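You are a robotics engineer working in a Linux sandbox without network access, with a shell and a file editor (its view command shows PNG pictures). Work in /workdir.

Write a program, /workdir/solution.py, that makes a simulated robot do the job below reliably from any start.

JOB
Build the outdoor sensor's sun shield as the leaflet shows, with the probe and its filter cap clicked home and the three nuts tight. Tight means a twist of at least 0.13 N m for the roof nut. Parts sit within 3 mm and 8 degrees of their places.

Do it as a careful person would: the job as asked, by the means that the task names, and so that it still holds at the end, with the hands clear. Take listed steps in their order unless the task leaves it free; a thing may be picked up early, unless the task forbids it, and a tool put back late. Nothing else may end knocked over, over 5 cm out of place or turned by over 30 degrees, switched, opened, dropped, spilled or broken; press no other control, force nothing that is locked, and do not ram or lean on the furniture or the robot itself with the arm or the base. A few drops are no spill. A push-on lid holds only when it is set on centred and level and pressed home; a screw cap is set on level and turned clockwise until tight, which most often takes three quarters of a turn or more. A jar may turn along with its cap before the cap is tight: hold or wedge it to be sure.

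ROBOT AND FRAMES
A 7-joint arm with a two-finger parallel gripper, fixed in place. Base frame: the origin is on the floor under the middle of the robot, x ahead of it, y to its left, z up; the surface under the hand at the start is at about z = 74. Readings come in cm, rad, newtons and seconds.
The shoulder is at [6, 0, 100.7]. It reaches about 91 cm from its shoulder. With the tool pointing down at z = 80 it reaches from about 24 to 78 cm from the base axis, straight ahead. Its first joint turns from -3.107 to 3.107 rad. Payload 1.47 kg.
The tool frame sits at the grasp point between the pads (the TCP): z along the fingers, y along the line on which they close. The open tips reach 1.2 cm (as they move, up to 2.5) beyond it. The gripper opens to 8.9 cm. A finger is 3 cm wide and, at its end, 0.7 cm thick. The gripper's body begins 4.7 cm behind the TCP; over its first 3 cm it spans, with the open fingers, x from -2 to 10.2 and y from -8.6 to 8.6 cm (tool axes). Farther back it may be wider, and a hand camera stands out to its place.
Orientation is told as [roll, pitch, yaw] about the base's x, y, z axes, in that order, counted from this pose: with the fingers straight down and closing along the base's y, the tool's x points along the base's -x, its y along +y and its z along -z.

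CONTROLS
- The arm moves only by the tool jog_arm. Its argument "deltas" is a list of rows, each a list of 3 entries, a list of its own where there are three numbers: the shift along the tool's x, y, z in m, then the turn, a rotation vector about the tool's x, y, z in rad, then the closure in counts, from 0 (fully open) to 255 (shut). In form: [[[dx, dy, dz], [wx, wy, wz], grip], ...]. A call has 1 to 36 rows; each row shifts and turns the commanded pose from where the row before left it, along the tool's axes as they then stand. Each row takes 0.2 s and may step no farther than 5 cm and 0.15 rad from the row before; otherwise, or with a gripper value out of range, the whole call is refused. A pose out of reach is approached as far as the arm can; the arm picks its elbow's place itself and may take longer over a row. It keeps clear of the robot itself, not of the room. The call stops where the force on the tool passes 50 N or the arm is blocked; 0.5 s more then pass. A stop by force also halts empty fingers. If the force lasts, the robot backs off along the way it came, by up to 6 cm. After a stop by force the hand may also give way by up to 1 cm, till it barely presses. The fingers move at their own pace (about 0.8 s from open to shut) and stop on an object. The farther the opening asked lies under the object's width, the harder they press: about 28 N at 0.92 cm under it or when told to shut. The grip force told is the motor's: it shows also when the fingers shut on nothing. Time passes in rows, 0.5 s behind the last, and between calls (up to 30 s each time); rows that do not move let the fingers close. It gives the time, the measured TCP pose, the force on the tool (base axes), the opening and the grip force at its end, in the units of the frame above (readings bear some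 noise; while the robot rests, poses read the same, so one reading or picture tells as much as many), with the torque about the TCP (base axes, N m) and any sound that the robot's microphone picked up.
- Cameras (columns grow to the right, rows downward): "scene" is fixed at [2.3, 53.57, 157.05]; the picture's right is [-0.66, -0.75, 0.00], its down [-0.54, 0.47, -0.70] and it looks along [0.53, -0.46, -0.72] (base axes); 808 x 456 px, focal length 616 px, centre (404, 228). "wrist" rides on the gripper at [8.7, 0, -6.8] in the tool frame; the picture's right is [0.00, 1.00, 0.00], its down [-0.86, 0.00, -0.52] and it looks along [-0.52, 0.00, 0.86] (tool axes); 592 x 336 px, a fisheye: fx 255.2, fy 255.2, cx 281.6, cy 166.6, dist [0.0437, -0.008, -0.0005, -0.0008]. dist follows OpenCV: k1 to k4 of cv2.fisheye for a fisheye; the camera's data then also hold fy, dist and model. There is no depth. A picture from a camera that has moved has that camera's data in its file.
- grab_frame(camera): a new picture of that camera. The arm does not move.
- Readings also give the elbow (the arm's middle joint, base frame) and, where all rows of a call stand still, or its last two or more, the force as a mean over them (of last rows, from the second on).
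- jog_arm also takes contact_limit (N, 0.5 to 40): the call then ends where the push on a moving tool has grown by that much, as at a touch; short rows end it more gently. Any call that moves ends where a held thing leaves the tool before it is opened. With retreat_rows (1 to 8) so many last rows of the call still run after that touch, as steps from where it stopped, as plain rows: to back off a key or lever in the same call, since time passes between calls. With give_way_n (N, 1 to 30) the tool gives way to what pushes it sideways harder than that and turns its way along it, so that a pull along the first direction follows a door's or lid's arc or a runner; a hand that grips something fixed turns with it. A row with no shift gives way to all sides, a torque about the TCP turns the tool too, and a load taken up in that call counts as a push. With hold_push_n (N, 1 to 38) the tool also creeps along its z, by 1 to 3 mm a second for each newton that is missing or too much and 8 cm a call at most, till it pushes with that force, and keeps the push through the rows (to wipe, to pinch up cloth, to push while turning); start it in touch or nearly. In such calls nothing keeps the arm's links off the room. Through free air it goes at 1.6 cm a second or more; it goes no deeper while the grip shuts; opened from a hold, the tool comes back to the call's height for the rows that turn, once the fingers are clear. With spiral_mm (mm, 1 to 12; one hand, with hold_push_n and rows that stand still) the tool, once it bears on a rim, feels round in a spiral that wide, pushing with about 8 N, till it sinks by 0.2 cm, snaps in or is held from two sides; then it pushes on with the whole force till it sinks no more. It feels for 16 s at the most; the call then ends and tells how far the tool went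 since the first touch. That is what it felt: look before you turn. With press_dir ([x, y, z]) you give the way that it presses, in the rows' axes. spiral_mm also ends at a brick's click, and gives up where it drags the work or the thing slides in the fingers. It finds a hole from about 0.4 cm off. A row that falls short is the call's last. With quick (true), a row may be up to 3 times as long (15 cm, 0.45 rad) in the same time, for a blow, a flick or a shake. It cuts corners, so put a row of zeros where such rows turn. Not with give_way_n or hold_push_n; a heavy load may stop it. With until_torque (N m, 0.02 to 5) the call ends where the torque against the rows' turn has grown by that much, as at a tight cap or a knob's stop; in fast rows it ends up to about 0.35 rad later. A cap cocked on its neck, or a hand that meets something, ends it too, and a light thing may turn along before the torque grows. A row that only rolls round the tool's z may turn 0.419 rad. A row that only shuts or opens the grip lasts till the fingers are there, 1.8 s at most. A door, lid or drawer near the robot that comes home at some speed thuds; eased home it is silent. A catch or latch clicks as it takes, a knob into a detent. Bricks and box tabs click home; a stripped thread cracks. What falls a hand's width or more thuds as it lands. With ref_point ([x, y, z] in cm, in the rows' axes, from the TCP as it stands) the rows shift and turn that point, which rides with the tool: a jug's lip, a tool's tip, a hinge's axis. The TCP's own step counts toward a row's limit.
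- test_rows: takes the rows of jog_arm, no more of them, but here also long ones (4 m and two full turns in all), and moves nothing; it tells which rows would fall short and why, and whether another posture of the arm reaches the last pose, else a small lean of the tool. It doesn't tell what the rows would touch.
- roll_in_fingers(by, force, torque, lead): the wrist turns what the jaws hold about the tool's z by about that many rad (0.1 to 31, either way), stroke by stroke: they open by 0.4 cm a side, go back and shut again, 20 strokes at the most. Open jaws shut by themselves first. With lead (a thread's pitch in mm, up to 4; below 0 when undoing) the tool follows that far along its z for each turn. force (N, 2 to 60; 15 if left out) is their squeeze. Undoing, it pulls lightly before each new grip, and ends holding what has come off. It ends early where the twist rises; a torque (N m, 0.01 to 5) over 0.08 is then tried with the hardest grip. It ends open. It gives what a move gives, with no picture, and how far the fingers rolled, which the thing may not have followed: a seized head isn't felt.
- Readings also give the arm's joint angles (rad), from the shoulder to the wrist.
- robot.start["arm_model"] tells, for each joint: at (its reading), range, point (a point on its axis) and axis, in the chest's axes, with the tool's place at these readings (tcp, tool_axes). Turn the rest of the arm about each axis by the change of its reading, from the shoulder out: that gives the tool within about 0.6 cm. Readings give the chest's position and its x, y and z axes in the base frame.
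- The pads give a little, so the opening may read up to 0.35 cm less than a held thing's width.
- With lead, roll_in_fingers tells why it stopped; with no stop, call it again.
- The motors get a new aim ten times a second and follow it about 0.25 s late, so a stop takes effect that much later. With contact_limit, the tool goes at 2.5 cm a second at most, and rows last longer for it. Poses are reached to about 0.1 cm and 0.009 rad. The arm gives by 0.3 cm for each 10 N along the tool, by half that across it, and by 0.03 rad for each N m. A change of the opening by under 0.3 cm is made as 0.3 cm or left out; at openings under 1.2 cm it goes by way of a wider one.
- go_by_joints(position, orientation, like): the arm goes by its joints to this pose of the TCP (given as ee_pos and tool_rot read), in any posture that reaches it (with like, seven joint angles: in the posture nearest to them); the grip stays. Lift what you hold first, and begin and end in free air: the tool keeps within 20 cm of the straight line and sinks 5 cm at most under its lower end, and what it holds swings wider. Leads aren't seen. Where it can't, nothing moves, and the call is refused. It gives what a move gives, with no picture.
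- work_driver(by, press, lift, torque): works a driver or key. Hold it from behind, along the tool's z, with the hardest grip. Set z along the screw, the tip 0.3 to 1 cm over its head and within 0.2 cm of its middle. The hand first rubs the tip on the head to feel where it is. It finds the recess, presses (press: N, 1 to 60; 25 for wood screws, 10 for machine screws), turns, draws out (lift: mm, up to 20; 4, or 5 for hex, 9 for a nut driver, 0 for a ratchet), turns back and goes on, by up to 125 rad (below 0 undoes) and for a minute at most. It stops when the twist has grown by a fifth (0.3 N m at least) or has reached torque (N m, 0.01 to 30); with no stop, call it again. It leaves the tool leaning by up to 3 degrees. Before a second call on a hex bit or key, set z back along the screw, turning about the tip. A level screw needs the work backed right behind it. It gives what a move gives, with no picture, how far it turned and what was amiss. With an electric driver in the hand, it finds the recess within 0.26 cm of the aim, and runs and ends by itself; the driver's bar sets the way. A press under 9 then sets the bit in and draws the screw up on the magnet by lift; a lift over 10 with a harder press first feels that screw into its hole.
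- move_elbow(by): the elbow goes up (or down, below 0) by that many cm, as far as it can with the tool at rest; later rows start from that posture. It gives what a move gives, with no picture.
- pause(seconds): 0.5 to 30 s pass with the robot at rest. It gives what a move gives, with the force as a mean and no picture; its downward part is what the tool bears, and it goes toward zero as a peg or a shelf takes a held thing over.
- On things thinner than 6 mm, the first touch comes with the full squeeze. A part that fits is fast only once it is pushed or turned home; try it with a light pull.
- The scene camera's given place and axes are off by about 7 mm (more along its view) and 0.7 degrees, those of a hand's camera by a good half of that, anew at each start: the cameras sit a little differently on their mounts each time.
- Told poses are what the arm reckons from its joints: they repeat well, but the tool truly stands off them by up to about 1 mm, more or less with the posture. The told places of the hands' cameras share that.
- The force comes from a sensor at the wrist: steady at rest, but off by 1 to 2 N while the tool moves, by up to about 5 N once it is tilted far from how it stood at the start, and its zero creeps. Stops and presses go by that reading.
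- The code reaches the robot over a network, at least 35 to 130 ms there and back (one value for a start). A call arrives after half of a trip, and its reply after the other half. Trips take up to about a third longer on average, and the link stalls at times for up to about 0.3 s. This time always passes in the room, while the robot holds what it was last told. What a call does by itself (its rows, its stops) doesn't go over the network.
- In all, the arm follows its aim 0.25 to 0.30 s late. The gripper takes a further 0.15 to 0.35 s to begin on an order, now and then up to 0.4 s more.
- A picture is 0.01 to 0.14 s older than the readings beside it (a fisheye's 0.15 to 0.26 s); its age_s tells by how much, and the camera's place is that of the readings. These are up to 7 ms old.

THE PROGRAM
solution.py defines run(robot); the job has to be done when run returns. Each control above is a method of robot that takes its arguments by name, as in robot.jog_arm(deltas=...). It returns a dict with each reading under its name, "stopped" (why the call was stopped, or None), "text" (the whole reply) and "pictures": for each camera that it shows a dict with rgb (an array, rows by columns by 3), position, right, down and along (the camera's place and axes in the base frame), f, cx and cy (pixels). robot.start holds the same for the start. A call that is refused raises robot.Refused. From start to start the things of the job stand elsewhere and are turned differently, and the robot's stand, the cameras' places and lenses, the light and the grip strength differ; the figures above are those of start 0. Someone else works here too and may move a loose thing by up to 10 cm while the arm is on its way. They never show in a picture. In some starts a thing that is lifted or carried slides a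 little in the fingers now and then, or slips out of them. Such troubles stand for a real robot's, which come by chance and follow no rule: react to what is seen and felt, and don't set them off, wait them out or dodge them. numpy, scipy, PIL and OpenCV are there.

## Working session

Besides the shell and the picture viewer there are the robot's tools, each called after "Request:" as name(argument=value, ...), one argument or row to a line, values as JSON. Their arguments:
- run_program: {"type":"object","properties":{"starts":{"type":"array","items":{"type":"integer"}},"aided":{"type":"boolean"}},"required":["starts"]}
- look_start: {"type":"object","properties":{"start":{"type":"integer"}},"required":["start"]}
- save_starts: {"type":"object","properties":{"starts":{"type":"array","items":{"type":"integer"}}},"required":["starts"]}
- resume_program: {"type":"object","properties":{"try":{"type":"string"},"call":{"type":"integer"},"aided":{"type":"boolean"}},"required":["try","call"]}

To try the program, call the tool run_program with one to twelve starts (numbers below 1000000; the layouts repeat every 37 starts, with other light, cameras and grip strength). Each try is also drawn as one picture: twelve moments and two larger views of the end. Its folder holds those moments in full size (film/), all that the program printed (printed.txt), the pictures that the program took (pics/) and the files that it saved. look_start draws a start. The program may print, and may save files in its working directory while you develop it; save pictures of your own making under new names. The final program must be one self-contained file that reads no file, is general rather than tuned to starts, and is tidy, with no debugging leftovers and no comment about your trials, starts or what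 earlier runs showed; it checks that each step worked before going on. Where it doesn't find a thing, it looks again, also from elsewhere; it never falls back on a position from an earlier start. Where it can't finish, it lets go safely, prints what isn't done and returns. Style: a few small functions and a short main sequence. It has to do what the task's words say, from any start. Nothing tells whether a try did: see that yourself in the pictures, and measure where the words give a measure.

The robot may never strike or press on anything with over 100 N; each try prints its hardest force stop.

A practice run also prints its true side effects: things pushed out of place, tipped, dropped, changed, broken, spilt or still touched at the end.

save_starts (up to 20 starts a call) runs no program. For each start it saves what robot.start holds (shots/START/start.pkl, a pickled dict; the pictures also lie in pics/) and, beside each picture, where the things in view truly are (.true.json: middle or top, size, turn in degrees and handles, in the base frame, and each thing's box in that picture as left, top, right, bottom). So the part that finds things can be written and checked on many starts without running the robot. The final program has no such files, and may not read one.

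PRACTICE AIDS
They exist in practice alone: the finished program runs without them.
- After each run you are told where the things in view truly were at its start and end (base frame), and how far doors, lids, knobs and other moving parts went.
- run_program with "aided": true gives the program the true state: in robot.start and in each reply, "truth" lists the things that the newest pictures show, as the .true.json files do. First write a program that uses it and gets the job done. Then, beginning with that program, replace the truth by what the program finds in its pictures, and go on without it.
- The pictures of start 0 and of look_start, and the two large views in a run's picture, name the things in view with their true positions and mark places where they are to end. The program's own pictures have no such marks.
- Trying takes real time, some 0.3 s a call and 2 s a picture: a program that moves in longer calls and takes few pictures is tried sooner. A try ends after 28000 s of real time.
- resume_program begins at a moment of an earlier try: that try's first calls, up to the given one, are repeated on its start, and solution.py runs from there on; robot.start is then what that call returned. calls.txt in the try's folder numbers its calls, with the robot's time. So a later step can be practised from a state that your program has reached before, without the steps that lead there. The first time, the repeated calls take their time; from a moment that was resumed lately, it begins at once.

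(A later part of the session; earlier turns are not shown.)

```bash
cd /workdir; cat solution.py dev/main.py dev/rec.py dev/h.py dev/short.sh dev/harvest.py; ls dev data old runs
```

```text
import sys; sys.path.insert(0,'/workdir/dev')
from main import run
"""development wrapper: records, logs, saves and restores the job's state"""
import sys,os,pickle,traceback,time,glob,json
sys.path.insert(0,'/workdir/dev')
import sol
from sol import *
from rec import Rec
np.set_printoptions(suppress=True,linewidth=200,precision=2)
def run(robot):
    cfg=json.load(open('/workdir/dev/cfg.json')); robot=Rec(robot); first=0; robot.end=time.time()+60*cfg.get('minutes',120)
    sol.note=lambda *w: robot.log('   >',*[round(float(x),2) if isinstance(x,(float,np.floating)) else x for x in w])
    sol.print=lambda *w: (print(*w),robot.log('   !!',*w))
    t0=time.process_time()
    try:
        if robot.start['time']>1:
            job,first,robot.n,_=pickle.load(open(glob.glob('/workdir/runs/%s/state%02d_*'%tuple(cfg['state']))[0],'rb')); job.arm.robot=robot
            job.arm.__dict__.setdefault('clicks',0); job.__dict__.setdefault('rounds',1); job.bench.__dict__.setdefault('failed',[]); job.arm.read(robot.start)
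            for t,st in zip(job.bench.built[1:],leaflet()): t.pose[2,3]=job.foot.pose[2,3]+st[1][2,3]
        else:
            job=Job(robot); job.get_to_know(); robot.log('   > mount',job.arm.mount*[1,1,1,100,100,100],[t.kind for t in job.bench.loose])
        for k,step in list(enumerate(leaflet()))[first:cfg.get('until',99)]:
            job.arm.rise(0); job.arm.robot=None
            pickle.dump((job,k,robot.n,job.arm.reply['ee_pos']),open('state%02d_c%d_t%.1f.pkl'%(k,robot.n-1,job.arm.reply['time']),'wb')); job.arm.robot=robot
            robot.log('== step',k,step[0],'cpu %.0f'%(time.process_time()-t0))
            if k in cfg.get('skip',[]): continue
            job.build(*step)
            if robot.truth: robot.log('   T',[(t['name'][-6:],t['centre'],t['tilt']) for t in robot.truth if apart(t['centre'],job.foot.middle)<5 and (step[0].split()[-1] in t['name'] or 'foot' in t['name'])][-4:])
        job.withdraw(); print('done',job.arm.reply['time'])
    except Exception:
        tb=traceback.format_exc(); robot.log(tb); print(tb.splitlines()[-1])
"""recording proxy used while developing"""
import pickle,time,traceback,numpy as np
class Rec:
    def __init__(s,r):
        s.r=r; s.start=r.start; s.Refused=r.Refused; s.f=open('rec.pkl','wb'); s.lg=open('log.txt','w'); s.n=0; s.t=0; s.truth=None; s.end=time.time()+1e6; s.dump('start',{},r.start)
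    def dump(s,name,k,o): pickle.dump((name,k,o),s.f); s.f.flush()
    def log(s,*a): print(*a,file=s.lg,flush=True)
    def __getattr__(s,name):
        def call(**k):
            s.n+=1
            if time.time()>s.end: raise TimeoutError('wall clock guard')
            try: o=getattr(s.r,name)(**k)
            except s.r.Refused as e:
                s.dump(name,k,str(e)); s.log('#%d'%s.n,name,'REFUSED',str(e)[:200],k); raise
            s.dump(name,k,dict(o)); s.truth=o.get('truth',s.truth)
            who='<'.join(f.name for f in traceback.extract_stack()[-2:-7:-1] if f.name not in('<genexpr>','slide','rise','swing','look'))
            if name=='grab_frame': s.log('#%d'%s.n,'pic',who); return o
            std={'stopped','text','time','ee_pos','tool_rot','ft_force','moment','width','grip_force','joint angles','elbow',"joints allow a turn about the tool's z of",'chest position','chest axes','truth','pictures','mean force'}
            s.log('#%d'%s.n,name[:3],who,'t%.0f'%o['time'],time.strftime('%H%M%S'),o['ee_pos'],'F',o['ft_force'],'w',o['width'],(o['stopped'] or '')[:70],{k[:14]:str(v)[:90] for k,v in o.items() if k not in std and not k.startswith('stop')} or '')
            return o
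        return call
def load(run):
    out=[]; f=open('/workdir/runs/%s/rec.pkl'%run,'rb')
    while True:
        try: out.append(pickle.load(f))
        except (EOFError,pickle.UnpicklingError): return out
import sys,glob,pickle,types,os,time
sys.path[:0]=['/workdir/dev','/workdir']
def build():
    src=''.join(open(f).read() for f in sorted(glob.glob('/workdir/src/[a-z]_*.py'))); t='/workdir/dev/sol%d.tmp'%os.getpid(); open(t,'w').write(src); os.replace(t,'/workdir/dev/sol.py')
build()
from sol import *
from mont import mont
np.set_printoptions(suppress=True,linewidth=170,precision=3)
def old(f,mount):
    d=pickle.load(open('/workdir/runs/'+f+'.pkl','rb')); T=np.eye(4)
    if 'R' in d: T[:3,:3]=d['R']; T[:3,3]=d['p']
    else: T[:3,:3]=np.column_stack([d['right'],d['down'],d['along']]); T=View(d).told@inv(CAM)
    v=View(d,mount,T,d.get('width',8.89)); v.truth=d.get('truth'); return v
CAM=pose((8.7,0,-6.8)); CAM[:3,:3]=np.array([[0,1,0],[-.8555,0,-.5179],[-.5179,0,.8555]]).T
def draw(v,things,at=None,half=60,scale=4,blockers=(),reach=1.5):
    im=np.uint8(v.rgb[:,:,::-1]); 
    if at is None: o=np.zeros(2,int)
    else:
        o=np.round(v.project(np.array(at,float))).astype(int)-half; im=cv2.copyMakeBorder(im,*[600]*4,0)[o[1]+600:o[1]+600+2*half,o[0]+600:o[0]+600+2*half]
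    im=cv2.resize(im,None,fx=scale,fy=scale,interpolation=cv2.INTER_CUBIC)
    for t in things:
        P,uv,n,_=v.outline(t,[*things,*blockers]); e,c=v.find_edges(uv,n,reach)
        for p,ee,cc in zip((uv-o+.5)*scale-.5,e,c):
            cv2.circle(im,(int(round(p[0])),int(round(p[1]))),1 if scale>2 else 0,(0,0,255) if cc<.3 else (0,255,0) if abs(ee)<.5 else (0,200,255),-1)
    return im
def show(t): return '%s %s yaw %.1f axis %s'%(t.kind,t.pose[:3,3],bearing(t.pose[:3,0])/DEG,t.axis)
def dims(V,things,blockers,reach=2):
    """per-circle (radius,height) refinement over several things of one kind"""
    R={}
    for d in things:
      for v in V:
        for j,pc in enumerate(d.pieces):
            P,uv,n,pull=v.outline(d,blockers,[pc]); e,c=v.find_edges(uv,n,reach); L=carry(inv(d.pose),P)-pc.at; r=np.hypot(L[:,0],L[:,1]); out=unit(L*[1,1,0])@d.pose[:3,:3].T
            C=[*zip(pc.radii,pc.heights),(pc.bore,pc.heights[-1]),(pc.bore,pc.heights[0])]
            for k in range(len(P)):
                key=[(rr,hh) for rr,hh in C if abs(r[k]-rr)<1e-3 and abs(L[k,2]-hh)<1e-4] or [(round(r[k],2),-1)]
                R.setdefault((j>0,)+key[0],[]).append((pull[k]@out[k],pull[k]@d.axis,e[k],c[k]))
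    for k,x in sorted(R.items()):
        x=np.array(x); w=x[:,3].copy()
        for it in range(6):
            s=np.linalg.solve((x[:,:2].T*w)@x[:,:2]+np.eye(2),(x[:,:2].T*w)@x[:,2]); w=x[:,3]/(1+((x[:,2]-x[:,:2]@s)/.5)**2)
        print('  ',d.kind,np.array(k[1:]),'->',k[1:]+s,'n',len(x),'clear %.2f'%x[:,3].mean(),'mad %.2f'%np.median(np.abs(x[:,2]-x[:,:2]@s)))
from rec import load
def views_of(run,mount=None):
    """wrist views of a recorded run, with .n (call number) and .truth"""
    R=load(run); mount=np.zeros(6) if mount is None else mount; V=[]; last=None; truth=[]
    for n,(name,k,o) in enumerate(R):
        if isinstance(o,str): continue
        if 'ee_pos' in o: last=o
        for t in o.get('truth',[]):
            if not any(u['name']==t['name'] and norm(np.subtract(u['centre'],t['centre']))<.3 for u in truth): truth.append(t)
        if name in('start','grab_frame') and 'wrist' in o['pictures']:
            T=pose(last['ee_pos'],Rotation.from_euler('xyz',last['tool_rot']).as_rotvec())@hand(np.pi)
            v=View(o['pictures']['wrist'],mount,T,last['width']); v.n=n; V.append(v)
    return V,View(R[0][2]['pictures']['scene']),truth
NAMES={'shield foot':'foot','louvre ring':'ring','shut louvre':'shut louvre','shield roof':'roof','sensor probe':'probe','filter cap':'cap','roof sleeve':'sleeve','roof nut':'nut'}
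def versus(things,truth):
    out=[]
    for t in things:
        c=[u for u in truth if NAMES.get(u['name'])==t.kind]
        m=carry(t.pose,(0,0,max(p.heights[-1] for p in t.pieces)/2))
        u=min(c,key=lambda u:norm(m-u['centre'])) if c else None
        if u is None or norm(m-u['centre'])>1.5: out.append('%s?%s'%(t.kind,m.round(1))); continue
        s='%s%s'%(t.kind[:2],(10*(m-u['centre'])).round().astype(int))
        if t.kind in DISCS: s+='%+.0f'%(wrap(bearing(t.pose[:3,0])-(u['yaw']+90)*DEG,120*DEG)/DEG)
        tilt=np.arccos(np.clip(t.axis[2],-1,1))/DEG
        if tilt>3 or u['tilt']: s+=' T%.0f/%.0f'%(tilt,u['tilt'])
        out.append(s)
    return ' '.join(out)
class Replay:
    """feeds recorded replies back in order"""
    class Refused(Exception): pass
    def __init__(s,run,at=0): s.R=load(run); s.start=s.R[0][2]; s.n=at
    def __getattr__(s,name):
        def call(**k):
            s.n+=1; nm,_,o=s.R[s.n]; assert nm==name,(s.n,nm,name)
            if isinstance(o,str): raise s.Refused(o)
            return o
        return call
def state(run,k):
    return pickle.load(open(glob.glob('/workdir/runs/%s/state%02d_*'%(run,k))[0],'rb'))
def at_call(run,n,mount):
    """the wrist view of call n and the truth that came with it"""
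    R=load(run); last=[o for _,_,o in R[:n+1] if not isinstance(o,str) and 'ee_pos' in o][-1]; o=R[n][2]
    T=pose(last['ee_pos'],Rotation.from_euler('xyz',last['tool_rot']).as_rotvec())@hand(np.pi)
    return View(o['pictures']['wrist'],mount,T,last['width']),o.get('truth',[])
def pics(run,what,step=None):
    """call numbers of the pictures taken by a function, within a step"""
    out=[]; k=-1
    for l in open('/workdir/runs/%s/log.txt'%run):
        if l.startswith('== step'): k=int(l.split()[2])
        w=l.split()
        if len(w)>2 and w[1]=='pic' and w[2].startswith(what) and step in(None,k): out.append(int(w[0][1:]))
    return out
def flat(v,c,a,lu=1.8,lw=1.3):
    """picture laid on the plane through a part's axis, with mm ticks"""
    c=np.array(c,float); s=unit(np.cross(a,v.eye-c)); u=np.arange(-lu,lu,.01); w=np.arange(-lw,lw,.01)
    g=c+u[None,:,None]*a+w[:,None,None]*s
    im=np.uint8(np.clip(cv2.remap(v.rgb,np.float32(v.project(g)),None,cv2.INTER_CUBIC)/255,0,1)**.7*255)[:,:,::-1].copy()
    for k in range(0,len(u),10): cv2.line(im,(k,0),(k,14 if (k-round(lu*100))%50==0 else 6),(0,255,255))
    for k in range(0,len(w),10): cv2.line(im,(0,k),(14 if (k-round(lw*100))%50==0 else 6,k),(0,255,255))
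    return im
def sightings(name,runs,far=24):
    out=[]
    for run in runs:
        m=state(run,0)[0].arm.mount; R=load(run); last=None
        for n,(a,b,o) in enumerate(R):
            if isinstance(o,str): continue
            if 'ee_pos' in o: last=o
            if a=='grab_frame' and 'wrist' in o['pictures']:
                T=pose(last['ee_pos'],Rotation.from_euler('xyz',last['tool_rot']).as_rotvec())@hand(np.pi); v=View(o['pictures']['wrist'],m,T,last['width']); v.n=n; v.run=run
                out+=[(v,t) for t in o.get('truth',[]) if t['name']==name and norm(v.eye-t['centre'])<far]
    return out
#!/bin/bash
# short.sh run from-step [to-step]
sed -n "/== step $2 /,/== step ${3:-99} /p" runs/$1/log.txt | awk '/^#/{n=$1; if($0~/REFUSED/) print n" REFUSED"; else if($0~/heard|stopped/ && $0!~/thread_on/) print substr($0,1,150); else if ($0~/ pic (sight|is_seated)/) printf "%s ",n; next} {print substr($0,1,170)}' | grep -v '> refit\|> grasp' | sed -E 's/ +/ /g; s/\[ /[/g; s/ \]/]/g; s/stopped in row/STOP/; s/: the force on.*//' | awk '/> feel/{gsub(/> feel|False|True/,""); printf "f%s",$0; f=1; next} {if(f)print ""; f=0; print}'
"""harvest.py oldcode run... : replays runs with the code that made them, saves the state before each measurement"""
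import sys,pickle,copy,types,importlib.util
sys.path.insert(0,'/workdir/dev')
from rec import load
spec=importlib.util.spec_from_file_location('sol',sys.argv[1]); sol=importlib.util.module_from_spec(spec); sys.modules['sol']=sol; spec.loader.exec_module(sol)
import numpy as np
class Replay:
    class Refused(Exception): pass
    def __init__(s,run): s.R=load(run); s.start=s.R[0][2]; s.n=0; s.pic=0
    def __getattr__(s,name):
        def call(**k):
            s.n+=1; nm,_,o=s.R[s.n]; assert nm==name,(s.n,nm,name)
            if isinstance(o,str): raise s.Refused(o)
            if nm=='grab_frame': s.pic=s.n
            return o
        return call
orig={k:getattr(sol.Job,k) for k in('see_held','see_foot','refit','take_stock')}
for run in sys.argv[2:]:
    r=Replay(run); out=[]; step=[-1]
    def hook(name):
        def f(job,*a):
            arm=job.arm; snap=lambda: dict(held=copy.deepcopy(arm.held),bench=copy.deepcopy(job.bench))
            d=dict(what=name,run=run,n=r.pic,step=step[0],mount=arm.mount.copy(),pose=arm.pose.copy(),opening=arm.opening,by=sys._getframe(1).f_code.co_name,before=snap())
            if name=='see_foot': d['blockers']=copy.deepcopy(a[1]) if len(a)>1 else []
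            if name=='refit': d['part']=copy.deepcopy(a[1])
            out.append(d); res=orig[name](job,*a); d['after']=snap(); d['truth']=r.R[r.pic][2].get('truth',[]); d['last']=r.pic
            if name=='refit': d['fitted']=copy.deepcopy(a[1])
            return res
        return f
    for k in orig: setattr(sol.Job,k,hook(k))
    sol.print=lambda *a:None
    try:
        job=sol.Job(r); job.get_to_know()
        for k,st in enumerate(sol.leaflet()):
            step[0]=k; job.arm.rise(0); job.build(*st)
    except BaseException as e: print(run,r.n,len(r.R),repr(e)[:80])
    pickle.dump(out,open('/workdir/data/%s.pkl'%run,'wb'))
data:
017_start0.pkl
017_start1.pkl
017_start15.pkl
017_start16.pkl
017_start17.pkl
017_start18.pkl
017_start27.pkl
017_start29.pkl
017_start33.pkl
017_start7.pkl
017_start8.pkl
017_start9.pkl

dev:
__pycache__
base.py
cfg.json
col.py
crop.py
geo1.py
geo2.py
geo3.py
geo4.py
h.py
harvest.py
kin.py
main.py
mont.py
rec.py
short.sh
sol.py
t1.py
t10.py
t11.py
t12.py
t13.py
t14.py
t15.py
t16.py
t17.py
t2.py
t3.py
t4.py
t5.py
t6.py
t7.py
t8.py
t9.py
t_kin.py
vis.py
zoom.py

old:
sol017.py

runs:
003_start9
004_start0
005_start1
006_start10
007_start10
007_start2
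007_start4
008_start10
008_start2
008_start4
009_start10
009_start18
009_start31
010_start13
010_start15
010_start16
010_start17
010_start27
010_start28
010_start29
010_start8
011_start1
011_start15
011_start17
011_start27
011_start3
011_start4
012_start1
012_start17
012_start27
012_start3
013_start1
014_start1
015_start1
016_start1
017_start0
017_start1
017_start15
017_start16
017_start17
017_start18
017_start27
017_start29
017_start33
017_start7
017_start8
017_start9
```

```bash
cd /workdir; cat dev/t15.py dev/t16.py dev/t17.py dev/t8.py dev/t9.py; grep -h REFUSED runs/017*/log.txt | cut -c1-330 | awk 'NR%3==0' | head -12
```

```text
from h import *
out=[]
for run in sorted(glob.glob('/workdir/runs/017*')):
    run=run.split('/')[-1]; R=load(run); last=None; r=types.SimpleNamespace(start=R[0][2]); arm=Arm(r); b=state(run,0)[0].bench; b.loose=[]
    for n,(a,k,o) in enumerate(R[:430]):
        if a=='go_by_joints':
            j0=np.array(last['joint angles']); j1=np.array(k['like']); T=arm.chain(j1)[0]
            if isinstance(o,str) or np.arcsin(T[2,0])>50*DEG and last['width']<1.7:
                C=[arm.chain(j) for j in np.linspace(j0,j1,25)]; P=np.array([c[0][:3,3] for c in C]); G=np.array([b.gaps(c[0],last['width']) for c in C])
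                dev=norm(P-np.linspace(P[0],P[-1],25),axis=-1).max(); Z=np.array([c[0][:3,2] for c in C])
                out.append('%s %-3s %4d gap %5.1f (%4.1f %4.1f) gr %4.1f dev %2.0f sink %2.0f dq %.1f len %2.0f zmax %5.2f dt %s wristz %.0f el %.0f rmin %.0f'%('REF' if isinstance(o,str) else 'ok ',run[9:],n,G[:,2].min(),G[0,2],G[-1,2],G[:,0].min(),dev,min(P[0,2],P[-1,2])-P[:,2].min(),np.abs(j1-j0).max(),norm(P[-1]-P[0]),Z[:,2].max(),'  ' if isinstance(o,str) else '%2.0f'%(o['time']-last['time']),min(c[1][4,2] for c in C),min(c[1][3,2] for c in C),min(norm(c[1][4,:2]) for c in C)))
        if not isinstance(o,str) and 'ee_pos' in o: last=o
print('\n'.join(sorted(out,key=lambda s:(s[:3],float(s.split()[4])))))
from h import *
import re
for run in sorted(glob.glob('/workdir/runs/%s*'%sys.argv[1])):
    run=run.split('/')[-1]; R=load(run); L=open('runs/%s/log.txt'%run).read().split('\n'); step=-1; seq=[]
    for l in L:
        if l.startswith('== step'): step=int(l.split()[2])
        if step>1: break
        m=re.match(r'#(\d+) jog (thread_on|press|grip<let_go|grip<click_home)',l)
        if m:
            o=R[int(m[1])][2]; T=pose(o['ee_pos'],Rotation.from_euler('xyz',o['tool_rot']).as_rotvec())@hand(np.pi); F=np.array(o['ft_force'])
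            if m[2]=='thread_on':
                T0=T; h=spin(heading_of(T)); F0=np.array(R[int(m[1])-1][2]['ft_force']); print('\n%s st%d #%s h%.0f l%.0f J6 %.1f:'%(run[9:],step,m[1],heading_of(T)/DEG,np.arcsin(T[2,0])/DEG,o['joint angles'][5]),end='')
            if m[2].startswith('grip'): print(' |',end=''); continue
            d=h[:3,:3].T@(T-T0)[:3,3]*100; f=h[:3,:3].T@(F-F0)
            if f[2]>1 or o.get('heard'): print(' (%.0f %.0f %.0f;%.0f %.0f)%s'%(*d,f[0],f[2],'SNAP' if o.get('heard') else ''),end='')
        if '> feel' in l or '> pressed' in l or '> placed' in l or '> ledge' in l: print(' '+re.sub(r' +',' ',l.strip()[2:])[:45],end='')
from h import *
import sol
run,step,n=sys.argv[1],int(sys.argv[2]),int(sys.argv[3])
job=state(run,step)[0]; v,tr=at_call(run,n,job.arm.mount); b=job.bench; print(job.arm.mount,[ (t['name'],t['centre']) for t in tr if 'foot' in t['name']])
im=[draw(v,b.built,scale=2)]
sol.note=print; job.see_foot(v); im.append(draw(v,b.built,scale=2))
cv2.imwrite('v/m.png',np.vstack([i[100:,200:1000] for i in im]))
from h import *
from tr import truth
class R: pass
def world(i):
    r=R(); r.start=pickle.load(open(f'shots/{i}/start.pkl','rb')); arm=Arm(r); T=truth(i); f=[t for t in T if t['name']=='shield foot'][0]
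    F=pose((*f['centre'][:2],75),(0,0,(f['yaw']+90)*DEG))
    v=[View(r.start['pictures']['scene'])]; fr,_=find_board(v,arm.pose[:3,3]); yaw=-45*DEG if i==16 else 0
    b=Bench(pose(f['centre'][:2]+[75],(0,0,yaw))@pose((6,0,0)),np.array([15.75,39.7])); b.built=[Thing('foot',F)]
    for t in T:
        k=NAMES[t['name']]
        if k=='foot': continue
        if k in DISCS: b.loose.append(Thing(k,pose((*t['centre'][:2],75),(0,0,(t['yaw']+90)*DEG))))
        else:
            floor=b.surface(np.array(t['centre'])); b.loose.append(resting(k,(*t['centre'][:2],floor),round(t['tilt']/90)*np.pi/2,(t['yaw']+90)*DEG))
    return arm,b
if __name__=='__main__':
  for i in map(int,sys.argv[1:]):
    arm,b=world(i); P=Pilot(arm,b); out=[]; t0=time.time()
    for kind,seat,entry in leaflet():
        t=next((t for t in b.loose if t.kind==kind),None)
        if t:
            g=next(P.reachable(grasps(b,t)),None)
            if g is None: out.append('NONE %s %s'%(kind,t.middle))
            elif g.cost>1.6 and kind not in('cap','shut louvre'): out.append('%s%s %.1f'%(kind[:3],'L' if t.lying else '',g.cost))
            elif kind in('nut','sleeve'): out.append('%s%.0f/%.1f'%(kind[0],np.arcsin(g.tool[2,0])/DEG,b.gaps(g.tool,g.opening,skip=t)[2]))
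            b.loose.remove(t)
        b.built.append(Thing(kind,b.built[0].pose@seat))
    print(i,'%.0fs'%(time.time()-t0),*out)
from h import *
from t8 import world
for i in map(int,sys.argv[1:]):
    arm,b=world(i); F=b.built[0]; b.loose=[]; P=Pilot(arm,b); print(i)
    for k,(kind,seat,entry) in enumerate(leaflet()):
      out=[]
      for lying in ([0,1] if kind in('cap','sleeve','probe') else [0]):
        part=resting(kind,F.pose[:3,3]+(5,20,0),lying*np.pi/2,2.) if kind not in DISCS else Thing(kind,pose(F.pose[:3,3]+(0,20,0)))
        seen=set()
        for g in sorted(grasps(b,part),key=lambda g:g.cost):
          held=as_gripped(part,g.tool); key=tuple(held.pose[:3,3].round(1))+tuple(held.axis.round(1))
          if g.detours or key in seen or g.cost==np.inf: continue
          seen.add(key); opts=[]; skip=b.built[-1] if kind=='cap' else None
          for turn in HEADINGS if kind in('sleeve','nut') else THIRDS:
            tool=raised(F.pose@seat@spin(turn),entry-.8 if kind not in('probe','cap') else 0)@inv(held.pose)
            opts.append((b.crowding(tool,g.width,skip)+abs(wrap(heading_of(tool)-bearing(F.middle)))/5+b.hides(carry(tool,held.middle),carry(tool,(8.7,0,-6.8))),tool,turn))
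          o=next(P.reachable(opts),None)
          h=next((h for h in np.arange(0,entry,.1) if b.crowding(raised(F.pose@seat@spin(o[2]),h)@inv(held.pose),g.width+.55)<np.inf),-1) if o else -1
          out.append('%s%.0f:%.1f,%.0f,h%.1f'%('L'*lying,upright_lean(held)/DEG,o[0],heading_of(o[1])/DEG,h) if o else 'NONE%.0f'%(upright_lean(held)/DEG))
      if kind!='ring': print('  ',kind,*out)
      b.built.append(Thing(kind,F.pose@seat))
#221 go_by_joints REFUSED it found no way there; nothing moved {'position': [53.43606512497722, -4.058059706115261, 99.4336091571548], 'orientation': [-0.0059601386399770195, 1.0439458915378088, 3.1395065395545867], 'like': [-0.18959549929553127, -0.22660784998233416, -0.07579032817109219, 2.809248393063293, -0.4662024693659177,
#73 go_by_joints REFUSED it found no way there; nothing moved {'position': [54.677741607891285, -9.986061609787305, 99.13708918249414], 'orientation': [0.0014851293418685074, 1.0499432805291185, 3.1073584875510685], 'like': [-0.4158961709036492, -0.11014603849593209, -0.057160702583214, 2.6953690996359216, -0.733519143090706, -0
#229 go_by_joints REFUSED it found no way there; nothing moved {'position': [37.89954570330185, -46.10636427003795, 102.07441375497821], 'orientation': [-0.002068478808407326, 1.0501004497807926, 2.352172469908397], 'like': [-1.2713765155518393, 0.017695219777593904, 0.04091395318745972, 2.4080855076071312, -0.9521613170436172, 
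#209 go_by_joints REFUSED it found no way there; nothing moved {'position': [54.709672242343736, -15.073542168437108, 96.4501767969608], 'orientation': [0.003924394583331825, 1.056572578652009, -3.134807193587216], 'like': [1.2847908156365953, -1.025697906464687, -1.3127088935106659, 2.600164233648876, 0.9074494685761592, -0.680
#243 go_by_joints REFUSED it found no way there; nothing moved {'position': [58.20207075372226, -12.961591986748003, 103.44422551137139], 'orientation': [-0.007125003408118502, 1.043944918906571, 1.0444104767298117], 'like': [0.21240516040870452, 0.6364150876485304, -0.14503240888014804, 1.2145250464224848, -0.7742331582959282, 
#311 go_by_joints REFUSED it found no way there; nothing moved {'position': [54.795624413932096, -15.011944557892349, 96.47425354318443], 'orientation': [0.003776502752921518, 1.044667483781009, -3.1349582299953314], 'like': [1.2744420768160873, -0.9734651927565698, -1.3116044656688837, 2.596820297498796, 0.9111643673792542, -0.
#346 go_by_joints REFUSED it found no way there; nothing moved {'position': [58.10723517627404, -13.102903335281603, 99.44766749557238], 'orientation': [-0.007192618031310771, 1.046933802095837, 1.0443412442995896], 'like': [0.20270213913696492, 0.6537289427600991, -0.13628231598309556, 1.2915391924300506, -0.7599954853356083, 1
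#74 go_by_joints REFUSED it found no way there; nothing moved {'position': [54.7291116599003, -9.994733926969502, 96.29107834710814], 'orientation': [-0.0010128181636304134, 1.0408201148159204, 3.13920815915099], 'like': [1.1473827972174357, -0.44906551073629597, -1.3540604298117898, 2.764782711526772, 0.1413051966995593, -0.541
#41 go_by_joints REFUSED it found no way there; nothing moved {'position': [61.4763525040367, -26.035238403979527, 90.01175647453903], 'orientation': [0.0, -0.5272312899172051, -2.617993877991494], 'like': [-0.24588900147838655, 0.9532727169697076, -0.08709174793856873, 0.8265777970588882, -0.3145553459528272, 1.7247053514224522
#39 go_by_joints REFUSED it found no way there; nothing moved {'position': [59.134654039565234, -19.509987951297568, 106.718624531404], 'orientation': [-0.002213386176328047, 1.0544661828064594, 3.1341743537121234], 'like': [-0.3594230280978835, -0.1471495501563886, 0.0052311400429398735, 2.24884464848986, 1.5308433379896347, 0.
#40 go_by_joints REFUSED it found no way there; nothing moved {'position': [57.7683614687323, -9.647266695844573, 99.68149446251091], 'orientation': [0.0006454772737412018, 1.0443480719836824, 1.052018189043704], 'like': [0.24990559125465855, 0.6594552391625988, -0.12206640368447452, 1.267999024583319, -0.7355279089842548, 1.891
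#37 go_by_joints REFUSED it found no way there; nothing moved {'position': [58.0773936218019, -8.231791621681625, 99.60338815339618], 'orientation': [0.005895343322940394, 1.0484836336934387, 1.0532802451039056], 'like': [0.27176425766495904, 0.6910610165272633, -0.1239546447365241, 1.219756424182986, -0.7238569483216813, 1.9240
```

```bash
cd /workdir; timeout 500 python3 dev/t15.py 2>&1 | head -60; timeout 300 python3 dev/t16.py 017 2>&1 | head -120
```

```text
REF 8     38 gap   1.5 ( 1.9  9.4) gr 12.3 dev 10 sink  0 dq 1.6 len 19 zmax -0.40 dt    wristz 96 el 123 rmin 31
REF 17   313 gap   1.6 ( 5.9  6.1) gr  7.1 dev  3 sink  0 dq 1.8 len 18 zmax -0.50 dt    wristz 110 el 106 rmin 63
REF 1    221 gap   1.7 ( 4.7  6.1) gr 10.1 dev  3 sink  0 dq 1.8 len 19 zmax -0.50 dt    wristz 105 el 125 rmin 29
REF 17   346 gap   1.7 ( 5.7  6.2) gr  7.2 dev  3 sink  0 dq 1.8 len 18 zmax -0.50 dt    wristz 110 el 104 rmin 63
REF 27    40 gap   1.7 ( 3.5  6.5) gr  4.6 dev 17 sink 11 dq 2.2 len 15 zmax -0.50 dt    wristz 100 el 115 rmin 52
REF 18    39 gap   1.8 ( 4.6 13.4) gr 12.3 dev 18 sink  0 dq 4.4 len 22 zmax -0.50 dt    wristz 107 el 120 rmin 49
REF 29   155 gap   1.8 ( 1.8  8.9) gr  4.3 dev  6 sink  0 dq 1.7 len 25 zmax -0.49 dt    wristz 106 el 117 rmin 36
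REF 7     41 gap   1.8 (11.1 13.4) gr  6.1 dev 21 sink 18 dq 2.2 len 14 zmax -0.50 dt    wristz 106 el 116 rmin 52
REF 16   229 gap   1.9 ( 8.4  8.7) gr  4.1 dev 11 sink  0 dq 1.8 len 26 zmax -0.50 dt    wristz 106 el 115 rmin 37
REF 27    38 gap   1.9 ( 1.9  9.4) gr  6.2 dev 10 sink  0 dq 2.6 len 24 zmax -0.50 dt    wristz 90 el 116 rmin 41
REF 9    109 gap   1.9 ( 3.8  1.9) gr  4.0 dev 27 sink  0 dq 2.5 len 20 zmax -0.43 dt    wristz 98 el 103 rmin 32
REF 17   210 gap   2.0 ( 6.0 10.1) gr  4.2 dev  3 sink  0 dq 1.7 len 24 zmax -0.49 dt    wristz 107 el 108 rmin 62
REF 1    149 gap   2.1 ( 6.5  8.7) gr  7.3 dev  3 sink  0 dq 1.7 len 21 zmax -0.50 dt    wristz 110 el 108 rmin 64
REF 16   192 gap   2.2 (10.1  8.8) gr  7.1 dev  7 sink  0 dq 2.0 len 24 zmax -0.51 dt    wristz 108 el 121 rmin 37
REF 17   278 gap   2.2 ( 5.8 10.1) gr  4.1 dev  3 sink  0 dq 1.8 len 24 zmax -0.50 dt    wristz 107 el 106 rmin 63
REF 8     40 gap   2.2 ( 2.8  6.4) gr  7.6 dev 14 sink  7 dq 2.5 len 15 zmax -0.50 dt    wristz 99 el 121 rmin 47
REF 9    111 gap   2.2 ( 4.1 16.4) gr 11.0 dev 10 sink  3 dq 4.1 len 21 zmax -0.50 dt    wristz 107 el 107 rmin 63
REF 17   243 gap   2.3 ( 6.0 10.1) gr  4.1 dev  3 sink  0 dq 1.7 len 24 zmax -0.50 dt    wristz 107 el 106 rmin 63
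REF 16   267 gap   2.4 ( 8.7  8.8) gr  4.1 dev 12 sink  0 dq 1.9 len 26 zmax -0.50 dt    wristz 106 el 115 rmin 37
REF 7     39 gap   2.4 ( 8.1 13.4) gr 13.7 dev 10 sink  7 dq 2.1 len 16 zmax -0.49 dt    wristz 105 el 120 rmin 40
REF 9     37 gap   2.6 ( 3.4  6.5) gr  8.1 dev 14 sink  8 dq 2.5 len 15 zmax -0.50 dt    wristz 100 el 120 rmin 46
REF 15    39 gap   2.7 ( 3.5  6.4) gr  8.3 dev 14 sink  8 dq 2.5 len 15 zmax -0.50 dt    wristz 100 el 120 rmin 46
REF 16   231 gap   2.8 (11.6  2.9) gr 17.7 dev  1 sink  0 dq 3.1 len 13 zmax -0.50 dt    wristz 111 el 107 rmin 65
REF 18    37 gap   2.8 ( 4.4  3.7) gr  6.1 dev 10 sink  0 dq 1.9 len 19 zmax -0.50 dt    wristz 101 el 124 rmin 31
REF 17   209 gap   3.2 ( 6.0  3.2) gr  4.2 dev 39 sink  0 dq 2.5 len 21 zmax -0.21 dt    wristz 107 el 108 rmin 34
REF 17   242 gap   3.2 ( 6.0  3.2) gr  4.1 dev 41 sink  0 dq 2.5 len 21 zmax -0.21 dt    wristz 107 el 106 rmin 35
REF 17   277 gap   3.2 ( 5.8  3.2) gr  4.1 dev 41 sink  0 dq 2.5 len 20 zmax -0.19 dt    wristz 107 el 106 rmin 35
REF 18    74 gap   3.2 ( 5.4  3.2) gr  4.1 dev 16 sink  0 dq 2.1 len 20 zmax -0.51 dt    wristz 103 el 113 rmin 31
REF 17   311 gap   3.3 ( 5.9  3.3) gr  4.1 dev 39 sink  0 dq 2.5 len 21 zmax -0.24 dt    wristz 107 el 107 rmin 34
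REF 17   344 gap   3.3 ( 5.6  3.3) gr  4.2 dev 41 sink  0 dq 2.5 len 20 zmax -0.19 dt    wristz 107 el 107 rmin 35
REF 8    155 gap   3.3 ( 5.2  3.3) gr  4.2 dev 28 sink  0 dq 2.4 len 20 zmax -0.40 dt    wristz 107 el 111 rmin 32
REF 15    38 gap   3.4 ( 3.5  3.6) gr 16.3 dev 12 sink  0 dq 2.0 len 14 zmax -0.34 dt    wristz 100 el 125 rmin 31
REF 27    41 gap   3.4 ( 3.5  3.4) gr  4.9 dev 15 sink  7 dq 2.0 len  9 zmax -0.50 dt    wristz 100 el 113 rmin 52
REF 9     36 gap   3.4 ( 3.4  3.6) gr 16.2 dev 12 sink  0 dq 2.0 len 14 zmax -0.33 dt    wristz 100 el 125 rmin 31
REF 9    112 gap   3.4 ( 4.1  6.2) gr  1.6 dev  4 sink  0 dq 1.6 len 12 zmax -0.50 dt    wristz 105 el 105 rmin 70
REF 15    73 gap   3.5 ( 6.6  5.9) gr  4.1 dev 16 sink  0 dq 2.4 len 23 zmax -0.50 dt    wristz 105 el 108 rmin 32
REF 16   194 gap   3.5 (10.3  5.8) gr 13.1 dev  5 sink  0 dq 3.2 len 16 zmax -0.51 dt    wristz 113 el 107 rmin 59
REF 27    42 gap   3.5 ( 3.5  8.8) gr 16.2 dev 21 sink  0 dq 3.2 len 25 zmax -0.23 dt    wristz 100 el 120 rmin 52
REF 1    147 gap   3.8 ( 6.6  5.8) gr  4.3 dev 13 sink  0 dq 2.3 len 23 zmax -0.50 dt    wristz 105 el 108 rmin 29
ok  1    222 gap   1.5 ( 4.7  6.0) gr 10.1 dev  3 sink  0 dq 3.8 len 16 zmax -0.50 dt  6 wristz 110 el 120 rmin 55
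ok  18    76 gap   1.8 ( 5.4  9.0) gr 10.1 dev  1 sink  0 dq 2.9 len 20 zmax -0.51 dt  5 wristz 112 el 114 rmin 63
ok  16   396 gap   1.9 ( 5.9  6.1) gr 15.6 dev 16 sink  4 dq 2.1 len 16 zmax -0.50 dt  4 wristz 106 el 120 rmin 36
ok  8    157 gap   1.9 ( 5.3 10.1) gr  7.0 dev  3 sink  0 dq 1.8 len 21 zmax -0.51 dt  4 wristz 110 el 111 rmin 63
ok  1    150 gap   2.2 ( 6.5  8.7) gr  7.3 dev  1 sink  0 dq 2.8 len 22 zmax -0.50 dt  5 wristz 110 el 108 rmin 66
ok  18   173 gap   2.9 ( 5.5  3.2) gr  3.7 dev 15 sink  0 dq 2.0 len 22 zmax -0.50 dt  4 wristz 103 el 113 rmin 32
ok  17   146 gap   3.0 ( 6.1  3.0) gr  4.1 dev 24 sink  0 dq 2.2 len 19 zmax -0.44 dt  4 wristz 107 el 115 rmin 33
ok  29   157 gap   3.0 (11.9  3.1) gr 18.6 dev  1 sink  0 dq 3.3 len 17 zmax -0.49 dt  6 wristz 112 el 108 rmin 64
ok  7     76 gap   3.1 (19.4  3.1) gr  3.9 dev 12 sink  0 dq 2.5 len 31 zmax -0.50 dt  4 wristz 106 el 119 rmin 42
ok  8     73 gap   3.1 ( 4.4  3.1) gr  4.1 dev 18 sink  0 dq 2.0 len 20 zmax -0.50 dt  4 wristz 104 el 115 rmin 31
ok  9     72 gap   3.1 ( 8.3  3.1) gr  4.2 dev 16 sink  0 dq 2.3 len 21 zmax -0.50 dt  4 wristz 103 el 113 rmin 31
ok  15    75 gap   3.2 ( 8.7  8.9) gr  7.1 dev  1 sink  0 dq 2.6 len 21 zmax -0.49 dt  5 wristz 110 el 108 rmin 64
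ok  17   422 gap   3.2 ( 5.8  3.2) gr  4.2 dev 39 sink  0 dq 2.5 len 20 zmax -0.22 dt  5 wristz 107 el 108 rmin 34
ok  16    70 gap   3.3 ( 3.6  6.4) gr 16.4 dev  1 sink  0 dq 0.5 len 15 zmax -0.50 dt  2 wristz 100 el 123 rmin 36
ok  1     38 gap   3.4 ( 3.4  6.5) gr 16.3 dev  1 sink  0 dq 0.5 len 15 zmax -0.50 dt  2 wristz 100 el 127 rmin 29
ok  9    147 gap   3.4 (102.2  3.4) gr  4.1 dev 26 sink  0 dq 2.0 len 35 zmax -0.38 dt  4 wristz 106 el 117 rmin 32
ok  0     38 gap   3.5 ( 3.5  6.4) gr 16.2 dev  1 sink  0 dq 0.5 len 15 zmax -0.50 dt  1 wristz 100 el 127 rmin 30
ok  17    38 gap   3.6 ( 3.8  3.6) gr  6.3 dev 24 sink  0 dq 3.4 len 20 zmax -0.42 dt  6 wristz 100 el 112 rmin 33
ok  29    45 gap   3.6 ( 3.7  6.4) gr 16.3 dev  1 sink  0 dq 0.5 len 15 zmax -0.50 dt  1 wristz 100 el 124 rmin 36
ok  16   269 gap   4.6 (10.9  5.9) gr 14.1 dev  1 sink  0 dq 3.0 len 15 zmax -0.50 dt  5 wristz 114 el 110 rmin 65
ok  7    282 gap   5.8 ( 8.2  6.1) gr  4.1 dev 11 sink  0 dq 2.6 len 23 zmax -0.50 dt  4 wristz 105 el 121 rmin 43

0 st0 #49 h-1 l60 J6 -1.1: (0 0 0;-0 3) feel False [-0.03 0.03 -0.18] [-0.2 -0.1 2.7]
0 st0 #50 h-1 l60 J6 -1.1:
0 st0 #55 h-1 l60 J6 -1.2: (0 0 0;-1 3) feel False [ 0.16 -0.01 -0.16] [-0.6 -0.1 2.7
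0 st0 #56 h-1 l60 J6 -1.1:
0 st0 #62 h-1 l60 J6 -1.2: feel False [-0.15 -0.04 -0.05] [-0.9 -0.4 1. 
0 st0 #63 h-1 l60 J6 -1.1:
0 st0 #67 h-1 l61 J6 -1.2: (0 0 0;1 2) feel False [ 0.11 0.01 -0.17] [ 1.3 -1.2 1.7]
0 st0 #68 h-1 l59 J6 -1.1:
0 st0 #75 h-1 l72 J6 -1.5: feel True [-0.1 -0.17 -0.72] [-0.4 0.5 0.7] (-1 -0 -2;-1 4) (-5 -2 -4;-3 10) (-5 -1 -6;-5 14) (-7 -1 -8;-5 18) (-10 -1 -10;-7 23) pressed 0 [-0.29 -0.06 0.24] | | ledge 0 [ 0.01 -0.09 -1.47] 0.0 | | ledge 0 [-0.06 -0.03 -1.47] 0.0 | placed probe 0.26 [ 0.03 0.01 -0.89]
1 st0 #49 h1 l60 J6 -1.2: (0 0 0;-0 3) feel False [-0.03 -0.01 -0.26] [-0.2 -0.1 2.8 (-1 0 -5;-1 6) (-2 1 -24;-2 8) (-1 1 -27;-2 11) (5 1 -34;-2 13) (21 -0 -40;-1 16) (29 -0 -48;0 19) (37 -1 -55;-1 22) (39 1 -66;0 24) pressed 0 [ 0.22 -0.02 0.21] | | ledge 0 [-0.02 0. -1.47] 0.0 | | ledge 0 [ 0.05 -0.1 -1.49] 0.0 | placed probe 0.22 [ 0.02 0.02 -0.68]
1 st0 #161 h120 l61 J6 1.9: (0 0 0;0 2) feel False [ 0.02 -0.02 -0.36] [-0.8 0.1 2.1] (0 0 -10;1 6) (-1 -0 -18;1 8) (-2 -2 -32;1 10) (-2 -1 -39;1 14) (-9 -5 -45;1 17) (-8 -6 -85;0 14)SNAP pressed 1 [ 0.11 -0.02 -0.2 ] | placed probe 0.66 [ 0.02 0.04 -0.45]
1 st1 #233 h237 l60 J6 1.8: feel True [-0.04 -0.03 -0.78] [ 0. -0.1 0. ] (-1 3 -31;0 3) (-7 5 -34;-0 8) (-8 7 -36;-0 12) (-10 12 -37;-0 16) (-10 14 -39;-1 19) (-11 14 -47;0 24)SNAP pressed 1 [-0.01 0.05 -0.03] | placed cap 0.72 [-0. -0.01 -0.09]
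15 st0 #84 h239 l60 J6 1.7: (0 0 0;0 2) feel False [ 0.05 0. -0.35] [-0.1 -0.4 2.4] (-1 0 -5;1 7) (-1 0 -16;1 9) (-3 -2 -25;0 11) (-2 2 -32;1 14) (-4 2 -37;1 19) (-4 1 -43;1 22) (-1 0 -86;1 19)SNAP pressed 1 [ 0.04 -0.01 -0.18] | placed probe 0.73 [-0.01 -0.02 0.15]
16 st0 #81 h-45 l60 J6 -1.0: (0 0 0;-0 2) feel False [-0.07 -0. -0.18] [-0.4 0.2 1.6]
16 st0 #82 h-45 l60 J6 -0.9:
16 st0 #88 h-45 l60 J6 -1.0: (0 0 0;-0 2) feel False [ 0.09 -0.09 -0.22] [-0.4 0. 2.1]
16 st0 #89 h-46 l59 J6 -0.9:
16 st0 #95 h-45 l60 J6 -1.0: (0 0 0;-1 6) feel True [-0.06 0.01 -0.31] [-1.4 0.3 5.6] (2 1 -8;-3 9) (3 -0 -23;-1 9) (7 -0 -26;-2 12) (21 -2 -32;-1 14) (26 -1 -38;-0 16) (33 -1 -42;-1 19) (36 -2 -46;-1 22) (47 -3 -55;0 24) (49 -2 -74;0 24) (49 -0 -100;0 24) pressed 0 [ 0.3 -0.35 -0.28] | | ledge 0 [ 0.02 0.01 -1.45] 0.0 | | ledge 0 [-0.05 0.04 -1.42] 0.0 | placed probe 0.29 [0.02 0.06 0.76]
16 st0 #280 h195 l60 J6 1.9: (0 0 0;-0 2) feel False [-0.01 0.06 -0.25] [0. 0.5 2.4] (-1 2 -10;-1 6) (-1 3 -16;-1 9) (-0 3 -32;-1 10) (-1 4 -35;-1 13) (-3 6 -40;0 16) (-2 8 -45;0 20) (-2 11 -51;0 22) (5 9 -101;1 19)SNAP pressed 1 [-0.06 -0.05 -0.23] | placed probe 0.76 [-0.01 -0.02 0.08]
16 st1 #407 h-44 l60 J6 -0.9: feel True [ 0.03 0.09 -0.68] [ 0. -0.9 0.3] (6 -4 -58;-1 4) (9 -4 -60;-1 6) (12 -8 -63;-1 9) (18 -9 -67;-2 13) (22 -12 -69;-2 16) (23 -11 -73;-2 18) (26 -15 -83;-2 20)SNAP pressed 1 [ 0. -0.04 -0.24] | placed cap 0.75 [ 0. -0. 0.05]
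17 st0 #48 h1 l60 J6 -0.8: (0 0 0;0 2) feel False [-0.04 0.02 -0.17] [0.4 0.3 2.4]
17 st0 #49 h1 l60 J6 -0.8:
17 st0 #53 h1 l60 J6 -0.8: feel False [ 0.15 0.06 -0.36] [ 0.7 0.1 -1.3] (-3 -1 1;0 4) (-2 -1 -2;-2 7) (0 1 -7;-1 10) (-0 -1 -16;-2 13) (5 -0 -22;-2 15) (9 -0 -27;-1 18) (12 1 -29;-1 22) pressed 0 [0.25 0.03 0.5 ] | | ledge 0 [ 0.01 0.07 -1.46] 0.0 | | ledge 0 [-0.05 -0.04 -1.37] 0.0 | placed probe 0.17 [ 0.02 -0. -0.68]
17 st0 #156 h1 l59 J6 -0.8: feel False [ 0.05 0.01 -0.29] [ 0.9 0.4 -1.3] (-1 -5 6;0 3) (-2 -4 1;-0 6) (-2 -4 -5;-1 10) (2 -4 -14;-2 12) (7 -5 -23;-1 15) (4 -4 -62;-1 12)SNAP pressed 1 [ 0.05 -0.04 0.13] | placed probe 0.61 [-0.05 0. 0.67]
17 st1 #433 h2 l60 J6 -0.8: feel True [-0.03 0.04 -0.79] [0.2 0.4 0. ] (5 -0 -47;-0 6) (5 6 -49;-1 8) (11 4 -53;-1 12) (9 4 -55;-1 15) (12 6 -58;-2 18) (17 3 -64;-2 21) pressed 0 [-0.02 0.05 -0.09] | | (84 1 303;0 4) (91 0 302;-0 7) (88 0 299;-0 12) (92 2 298;-1 15) (93 0 297;-1 18) (99 -0 287;-2 22)SNAP ledge 1 [-0.01 -0.02 -0.87] 0.0 | placed cap 0.74 [ 0. -0. -0.14]
18 st0 #85 h240 l60 J6 1.7: (0 0 0;0 2) feel False [ 0.06 0.04 -0.15] [-0.8 0.3 2.4]
18 st0 #86 h240 l59 J6 1.6:
18 st0 #92 h240 l60 J6 1.6: (0 0 0;-0 2) feel False [ 0.02 -0.13 -0.21] [-0.3 0.3 2.5]
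18 st0 #93 h240 l59 J6 1.7:
18 st0 #99 h241 l59 J6 1.6: feel False [0.06 0.12 0. ] [0. 0.1 0.4]
18 st0 #100 h240 l60 J6 1.7:
18 st0 #106 h240 l60 J6 1.7: (0 0 0;-0 2) feel False [ 0.09 -0.05 -0.19] [-0.4 0.5 2.3]
18 st0 #107 h241 l60 J6 1.6:
18 st0 #114 h240 l60 J6 1.6: (0 0 0;0 3) feel False [-0.07 0.01 -0.21] [ 0. -0.3 3. ]
18 st0 #115 h240 l59 J6 1.6:
18 st0 #121 h240 l59 J6 1.6: (0 0 0;-0 2) feel False [-0.05 -0.21 -0.22] [-0.2 0.2 2.2]
18 st0 #122 h240 l60 J6 1.6:
18 st0 #128 h240 l59 J6 1.6: feel False [ 0.25 0.22 -0.03] [-0.3 0.1 0.8]
18 st0 #129 h240 l60 J6 1.6:
18 st0 #135 h240 l60 J6 1.6: (0 0 0;0 3) feel False [-0.07 -0.2 -0.26] [-0.8 0.2 3. ] (-4 1 -5;0 7) (-5 1 -10;0 9) (-4 2 -22;1 11) (-6 5 -32;1 15) (-7 11 -38;1 18) (-8 14 -45;-0 22) (-9 10 -85;-0 19)SNAP pressed 1 [ 0.03 -0.16 -0.09] | placed probe 0.79 [-0.05 -0.03 0.58]
18 st1 #184 h0 l61 J6 -1.1: (0 0 0;-1 1) feel False [ 0.08 0.03 -0.36] [-0.7 0. 1.2]
18 st1 #185 h-0 l60 J6 -1.0:
18 st1 #190 h-0 l60 J6 -1.1: feel True [ 0.14 -0.01 -0.71] [ 0. -0.1 0. ] (4 0 -70;-1 6) (3 0 -72;-0 9) (8 -4 -75;-1 11) pressed 0 [ 0.09 0.02 -0.19] | | (66 3 291;-0 3) (65 1 290;-0 5) (71 1 287;-0 10) (78 0 286;-1 13) (77 -1 284;-1 16) (78 -3 273;-2 20)SNAP ledge 1 [ 0.03 -0.03 -0.91] 0.0 | placed cap 0.74 [-0. 0.01 -0.08]
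29 st0 #55 h1 l60 J6 -1.0: (0 0 0;-2 6) feel True [-0.01 0.03 -0.39] [-2. 0.4 5.9] (11 -2 -8;-2 8) (8 -1 -17;-1 11) (20 -1 -27;-2 14) (23 -0 -30;-2 17) (30 -1 -32;-3 19) (32 1 -39;-2 22) (35 -2 -64;-2 22) (36 -2 -86;-2 22) (36 -1 -104;-1 22) pressed 0 [ 0.33 0.03 -0.4 ] | | (39 -12 224;-0 1) ledge 0 [-0.04 -0.04 -1.44] 0.0 | | ledge 0 [ 0.04 -0.08 -1.45] 0.0 | placed probe 0.21 [ 0.03 -0.01 -0.99]
29 st0 #167 h239 l61 J6 2.0: feel False [-0.03 -0.1 -0.51] [0. 0. 0.6] (1 1 1;2 4) (0 0 -3;2 6) (-4 -0 -9;2 10) (-3 1 -18;1 12) (-4 -0 -58;3 11)SNAP pressed 1 [-0.01 -0.08 -0.07] | placed probe 0.59 [-0.02 -0.06 -0.2 ]
7 st0 #84 h-1 l60 J6 0.6: (0 0 0;-2 6) feel True [ 0.02 -0.09 -0.43] [-2. 1.1 5.8] (-0 1 -16;-1 6) (5 0 -21;-2 9) (23 0 -30;-1 11) (30 -1 -37;-2 14) (30 -0 -38;-1 15) (41 -3 -48;-2 19) (45 -3 -50;-2 20) (54 -4 -54;-2 23) (67 -4 -69;-1 25) (68 -4 -85;-1 26) pressed 0 [ 0.67 -0.08 -0.2 ] | | ledge 0 [-0.02 -0.03 -1.4 ] 0.0 | | ledge 0 [ 0.02 0.01 -1.46] 0.0 | placed probe 0.17 [ 0.03 0. -0.88]
7 st0 #291 h-4 l60 J6 0.6: (0 0 0;-2 5) feel True [-0.03 -0.04 -0.43] [-2. 0.6 5.1] (6 -2 -16;-2 7) (8 -1 -21;-2 9) (14 -6 -27;-2 11) (27 -4 -34;-1 13) (33 -4 -42;-1 15) (37 -5 -45;-2 18) (49 -4 -52;-1 20) (55 -4 -56;-2 23) (60 -4 -62;-2 25) (63 -5 -86;-2 26) pressed 0 [ 0.41 -0.09 -0.14] | | (84 -7 265;-0 1) ledge 0 [ 0.01 -0.04 -1.45] 0.0 | | ledge 0 [ 0.05 0.01 -1.42] 0.0 | placed probe 0.2 [ 0.03 -0.01 -0.89]
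8 st0 #83 h-0 l60 J6 -1.0: (0 0 0;-0 6) feel True [ 0.04 -0.04 -0.45] [-0.5 -1. 5.6] (2 3 -15;-2 8) (-1 1 -22;-3 10) (10 5 -32;-3 13) (11 1 -68;-2 11)SNAP pressed 1 [ 0.16 -0.03 -0.13] | placed probe 0.64 [-0.05 -0.04 0.14]
8 st1 #168 h240 l60 J6 1.6: feel True [-0.08 -0.03 -0.8 ] [0.5 0. 0.1] (-7 11 -43;-0 6) (-4 14 -45;-0 10) (-6 20 -50;1 14) (-4 24 -52;0 17) (-6 31 -55;1 21) pressed 0 [-0.03 -0. -0.06] | | (82 7 306;0 1) (79 7 304;0 6) (77 15 305;0 10) (74 21 302;0 15) (75 22 302;-0 19) (73 27 299;-0 23) (68 34 291;0 26)SNAP ledge 1 [ 0.01 -0.06 -0.8 ] 0.0 | placed cap 0.72 [-0. 0. -0.11]
9 st0 #82 h1 l60 J6 -1.0: (0 0 0;-2 7) feel True [ 0.05 -0. -0.43] [-1.7 -0.1 6.7] (14 2 -13;-1 9) (17 3 -17;1 11) (17 3 -23;-0 14) (13 3 -58;-3 14)SNAP pressed 1 [0.18 0.03 0. ] | placed probe 0.75 [-0.06 -0.02 0.6 ]
9 st1 #158 h0 l60 J6 -1.0: feel True [ 0.02 -0.03 -0.71] [-0.2 -0.1 -0.1 (4 -1 -37;-1 5) (0 1 -40;-1 8) (9 3 -45;-1 10) (12 2 -49;-1 14) (11 2 -62;-1 16) (12 5 -73;-2 18)SNAP pressed 1 [-0.01 0.01 -0.19] | placed cap 0.73 [ 0.01 -0. -0.07]
```

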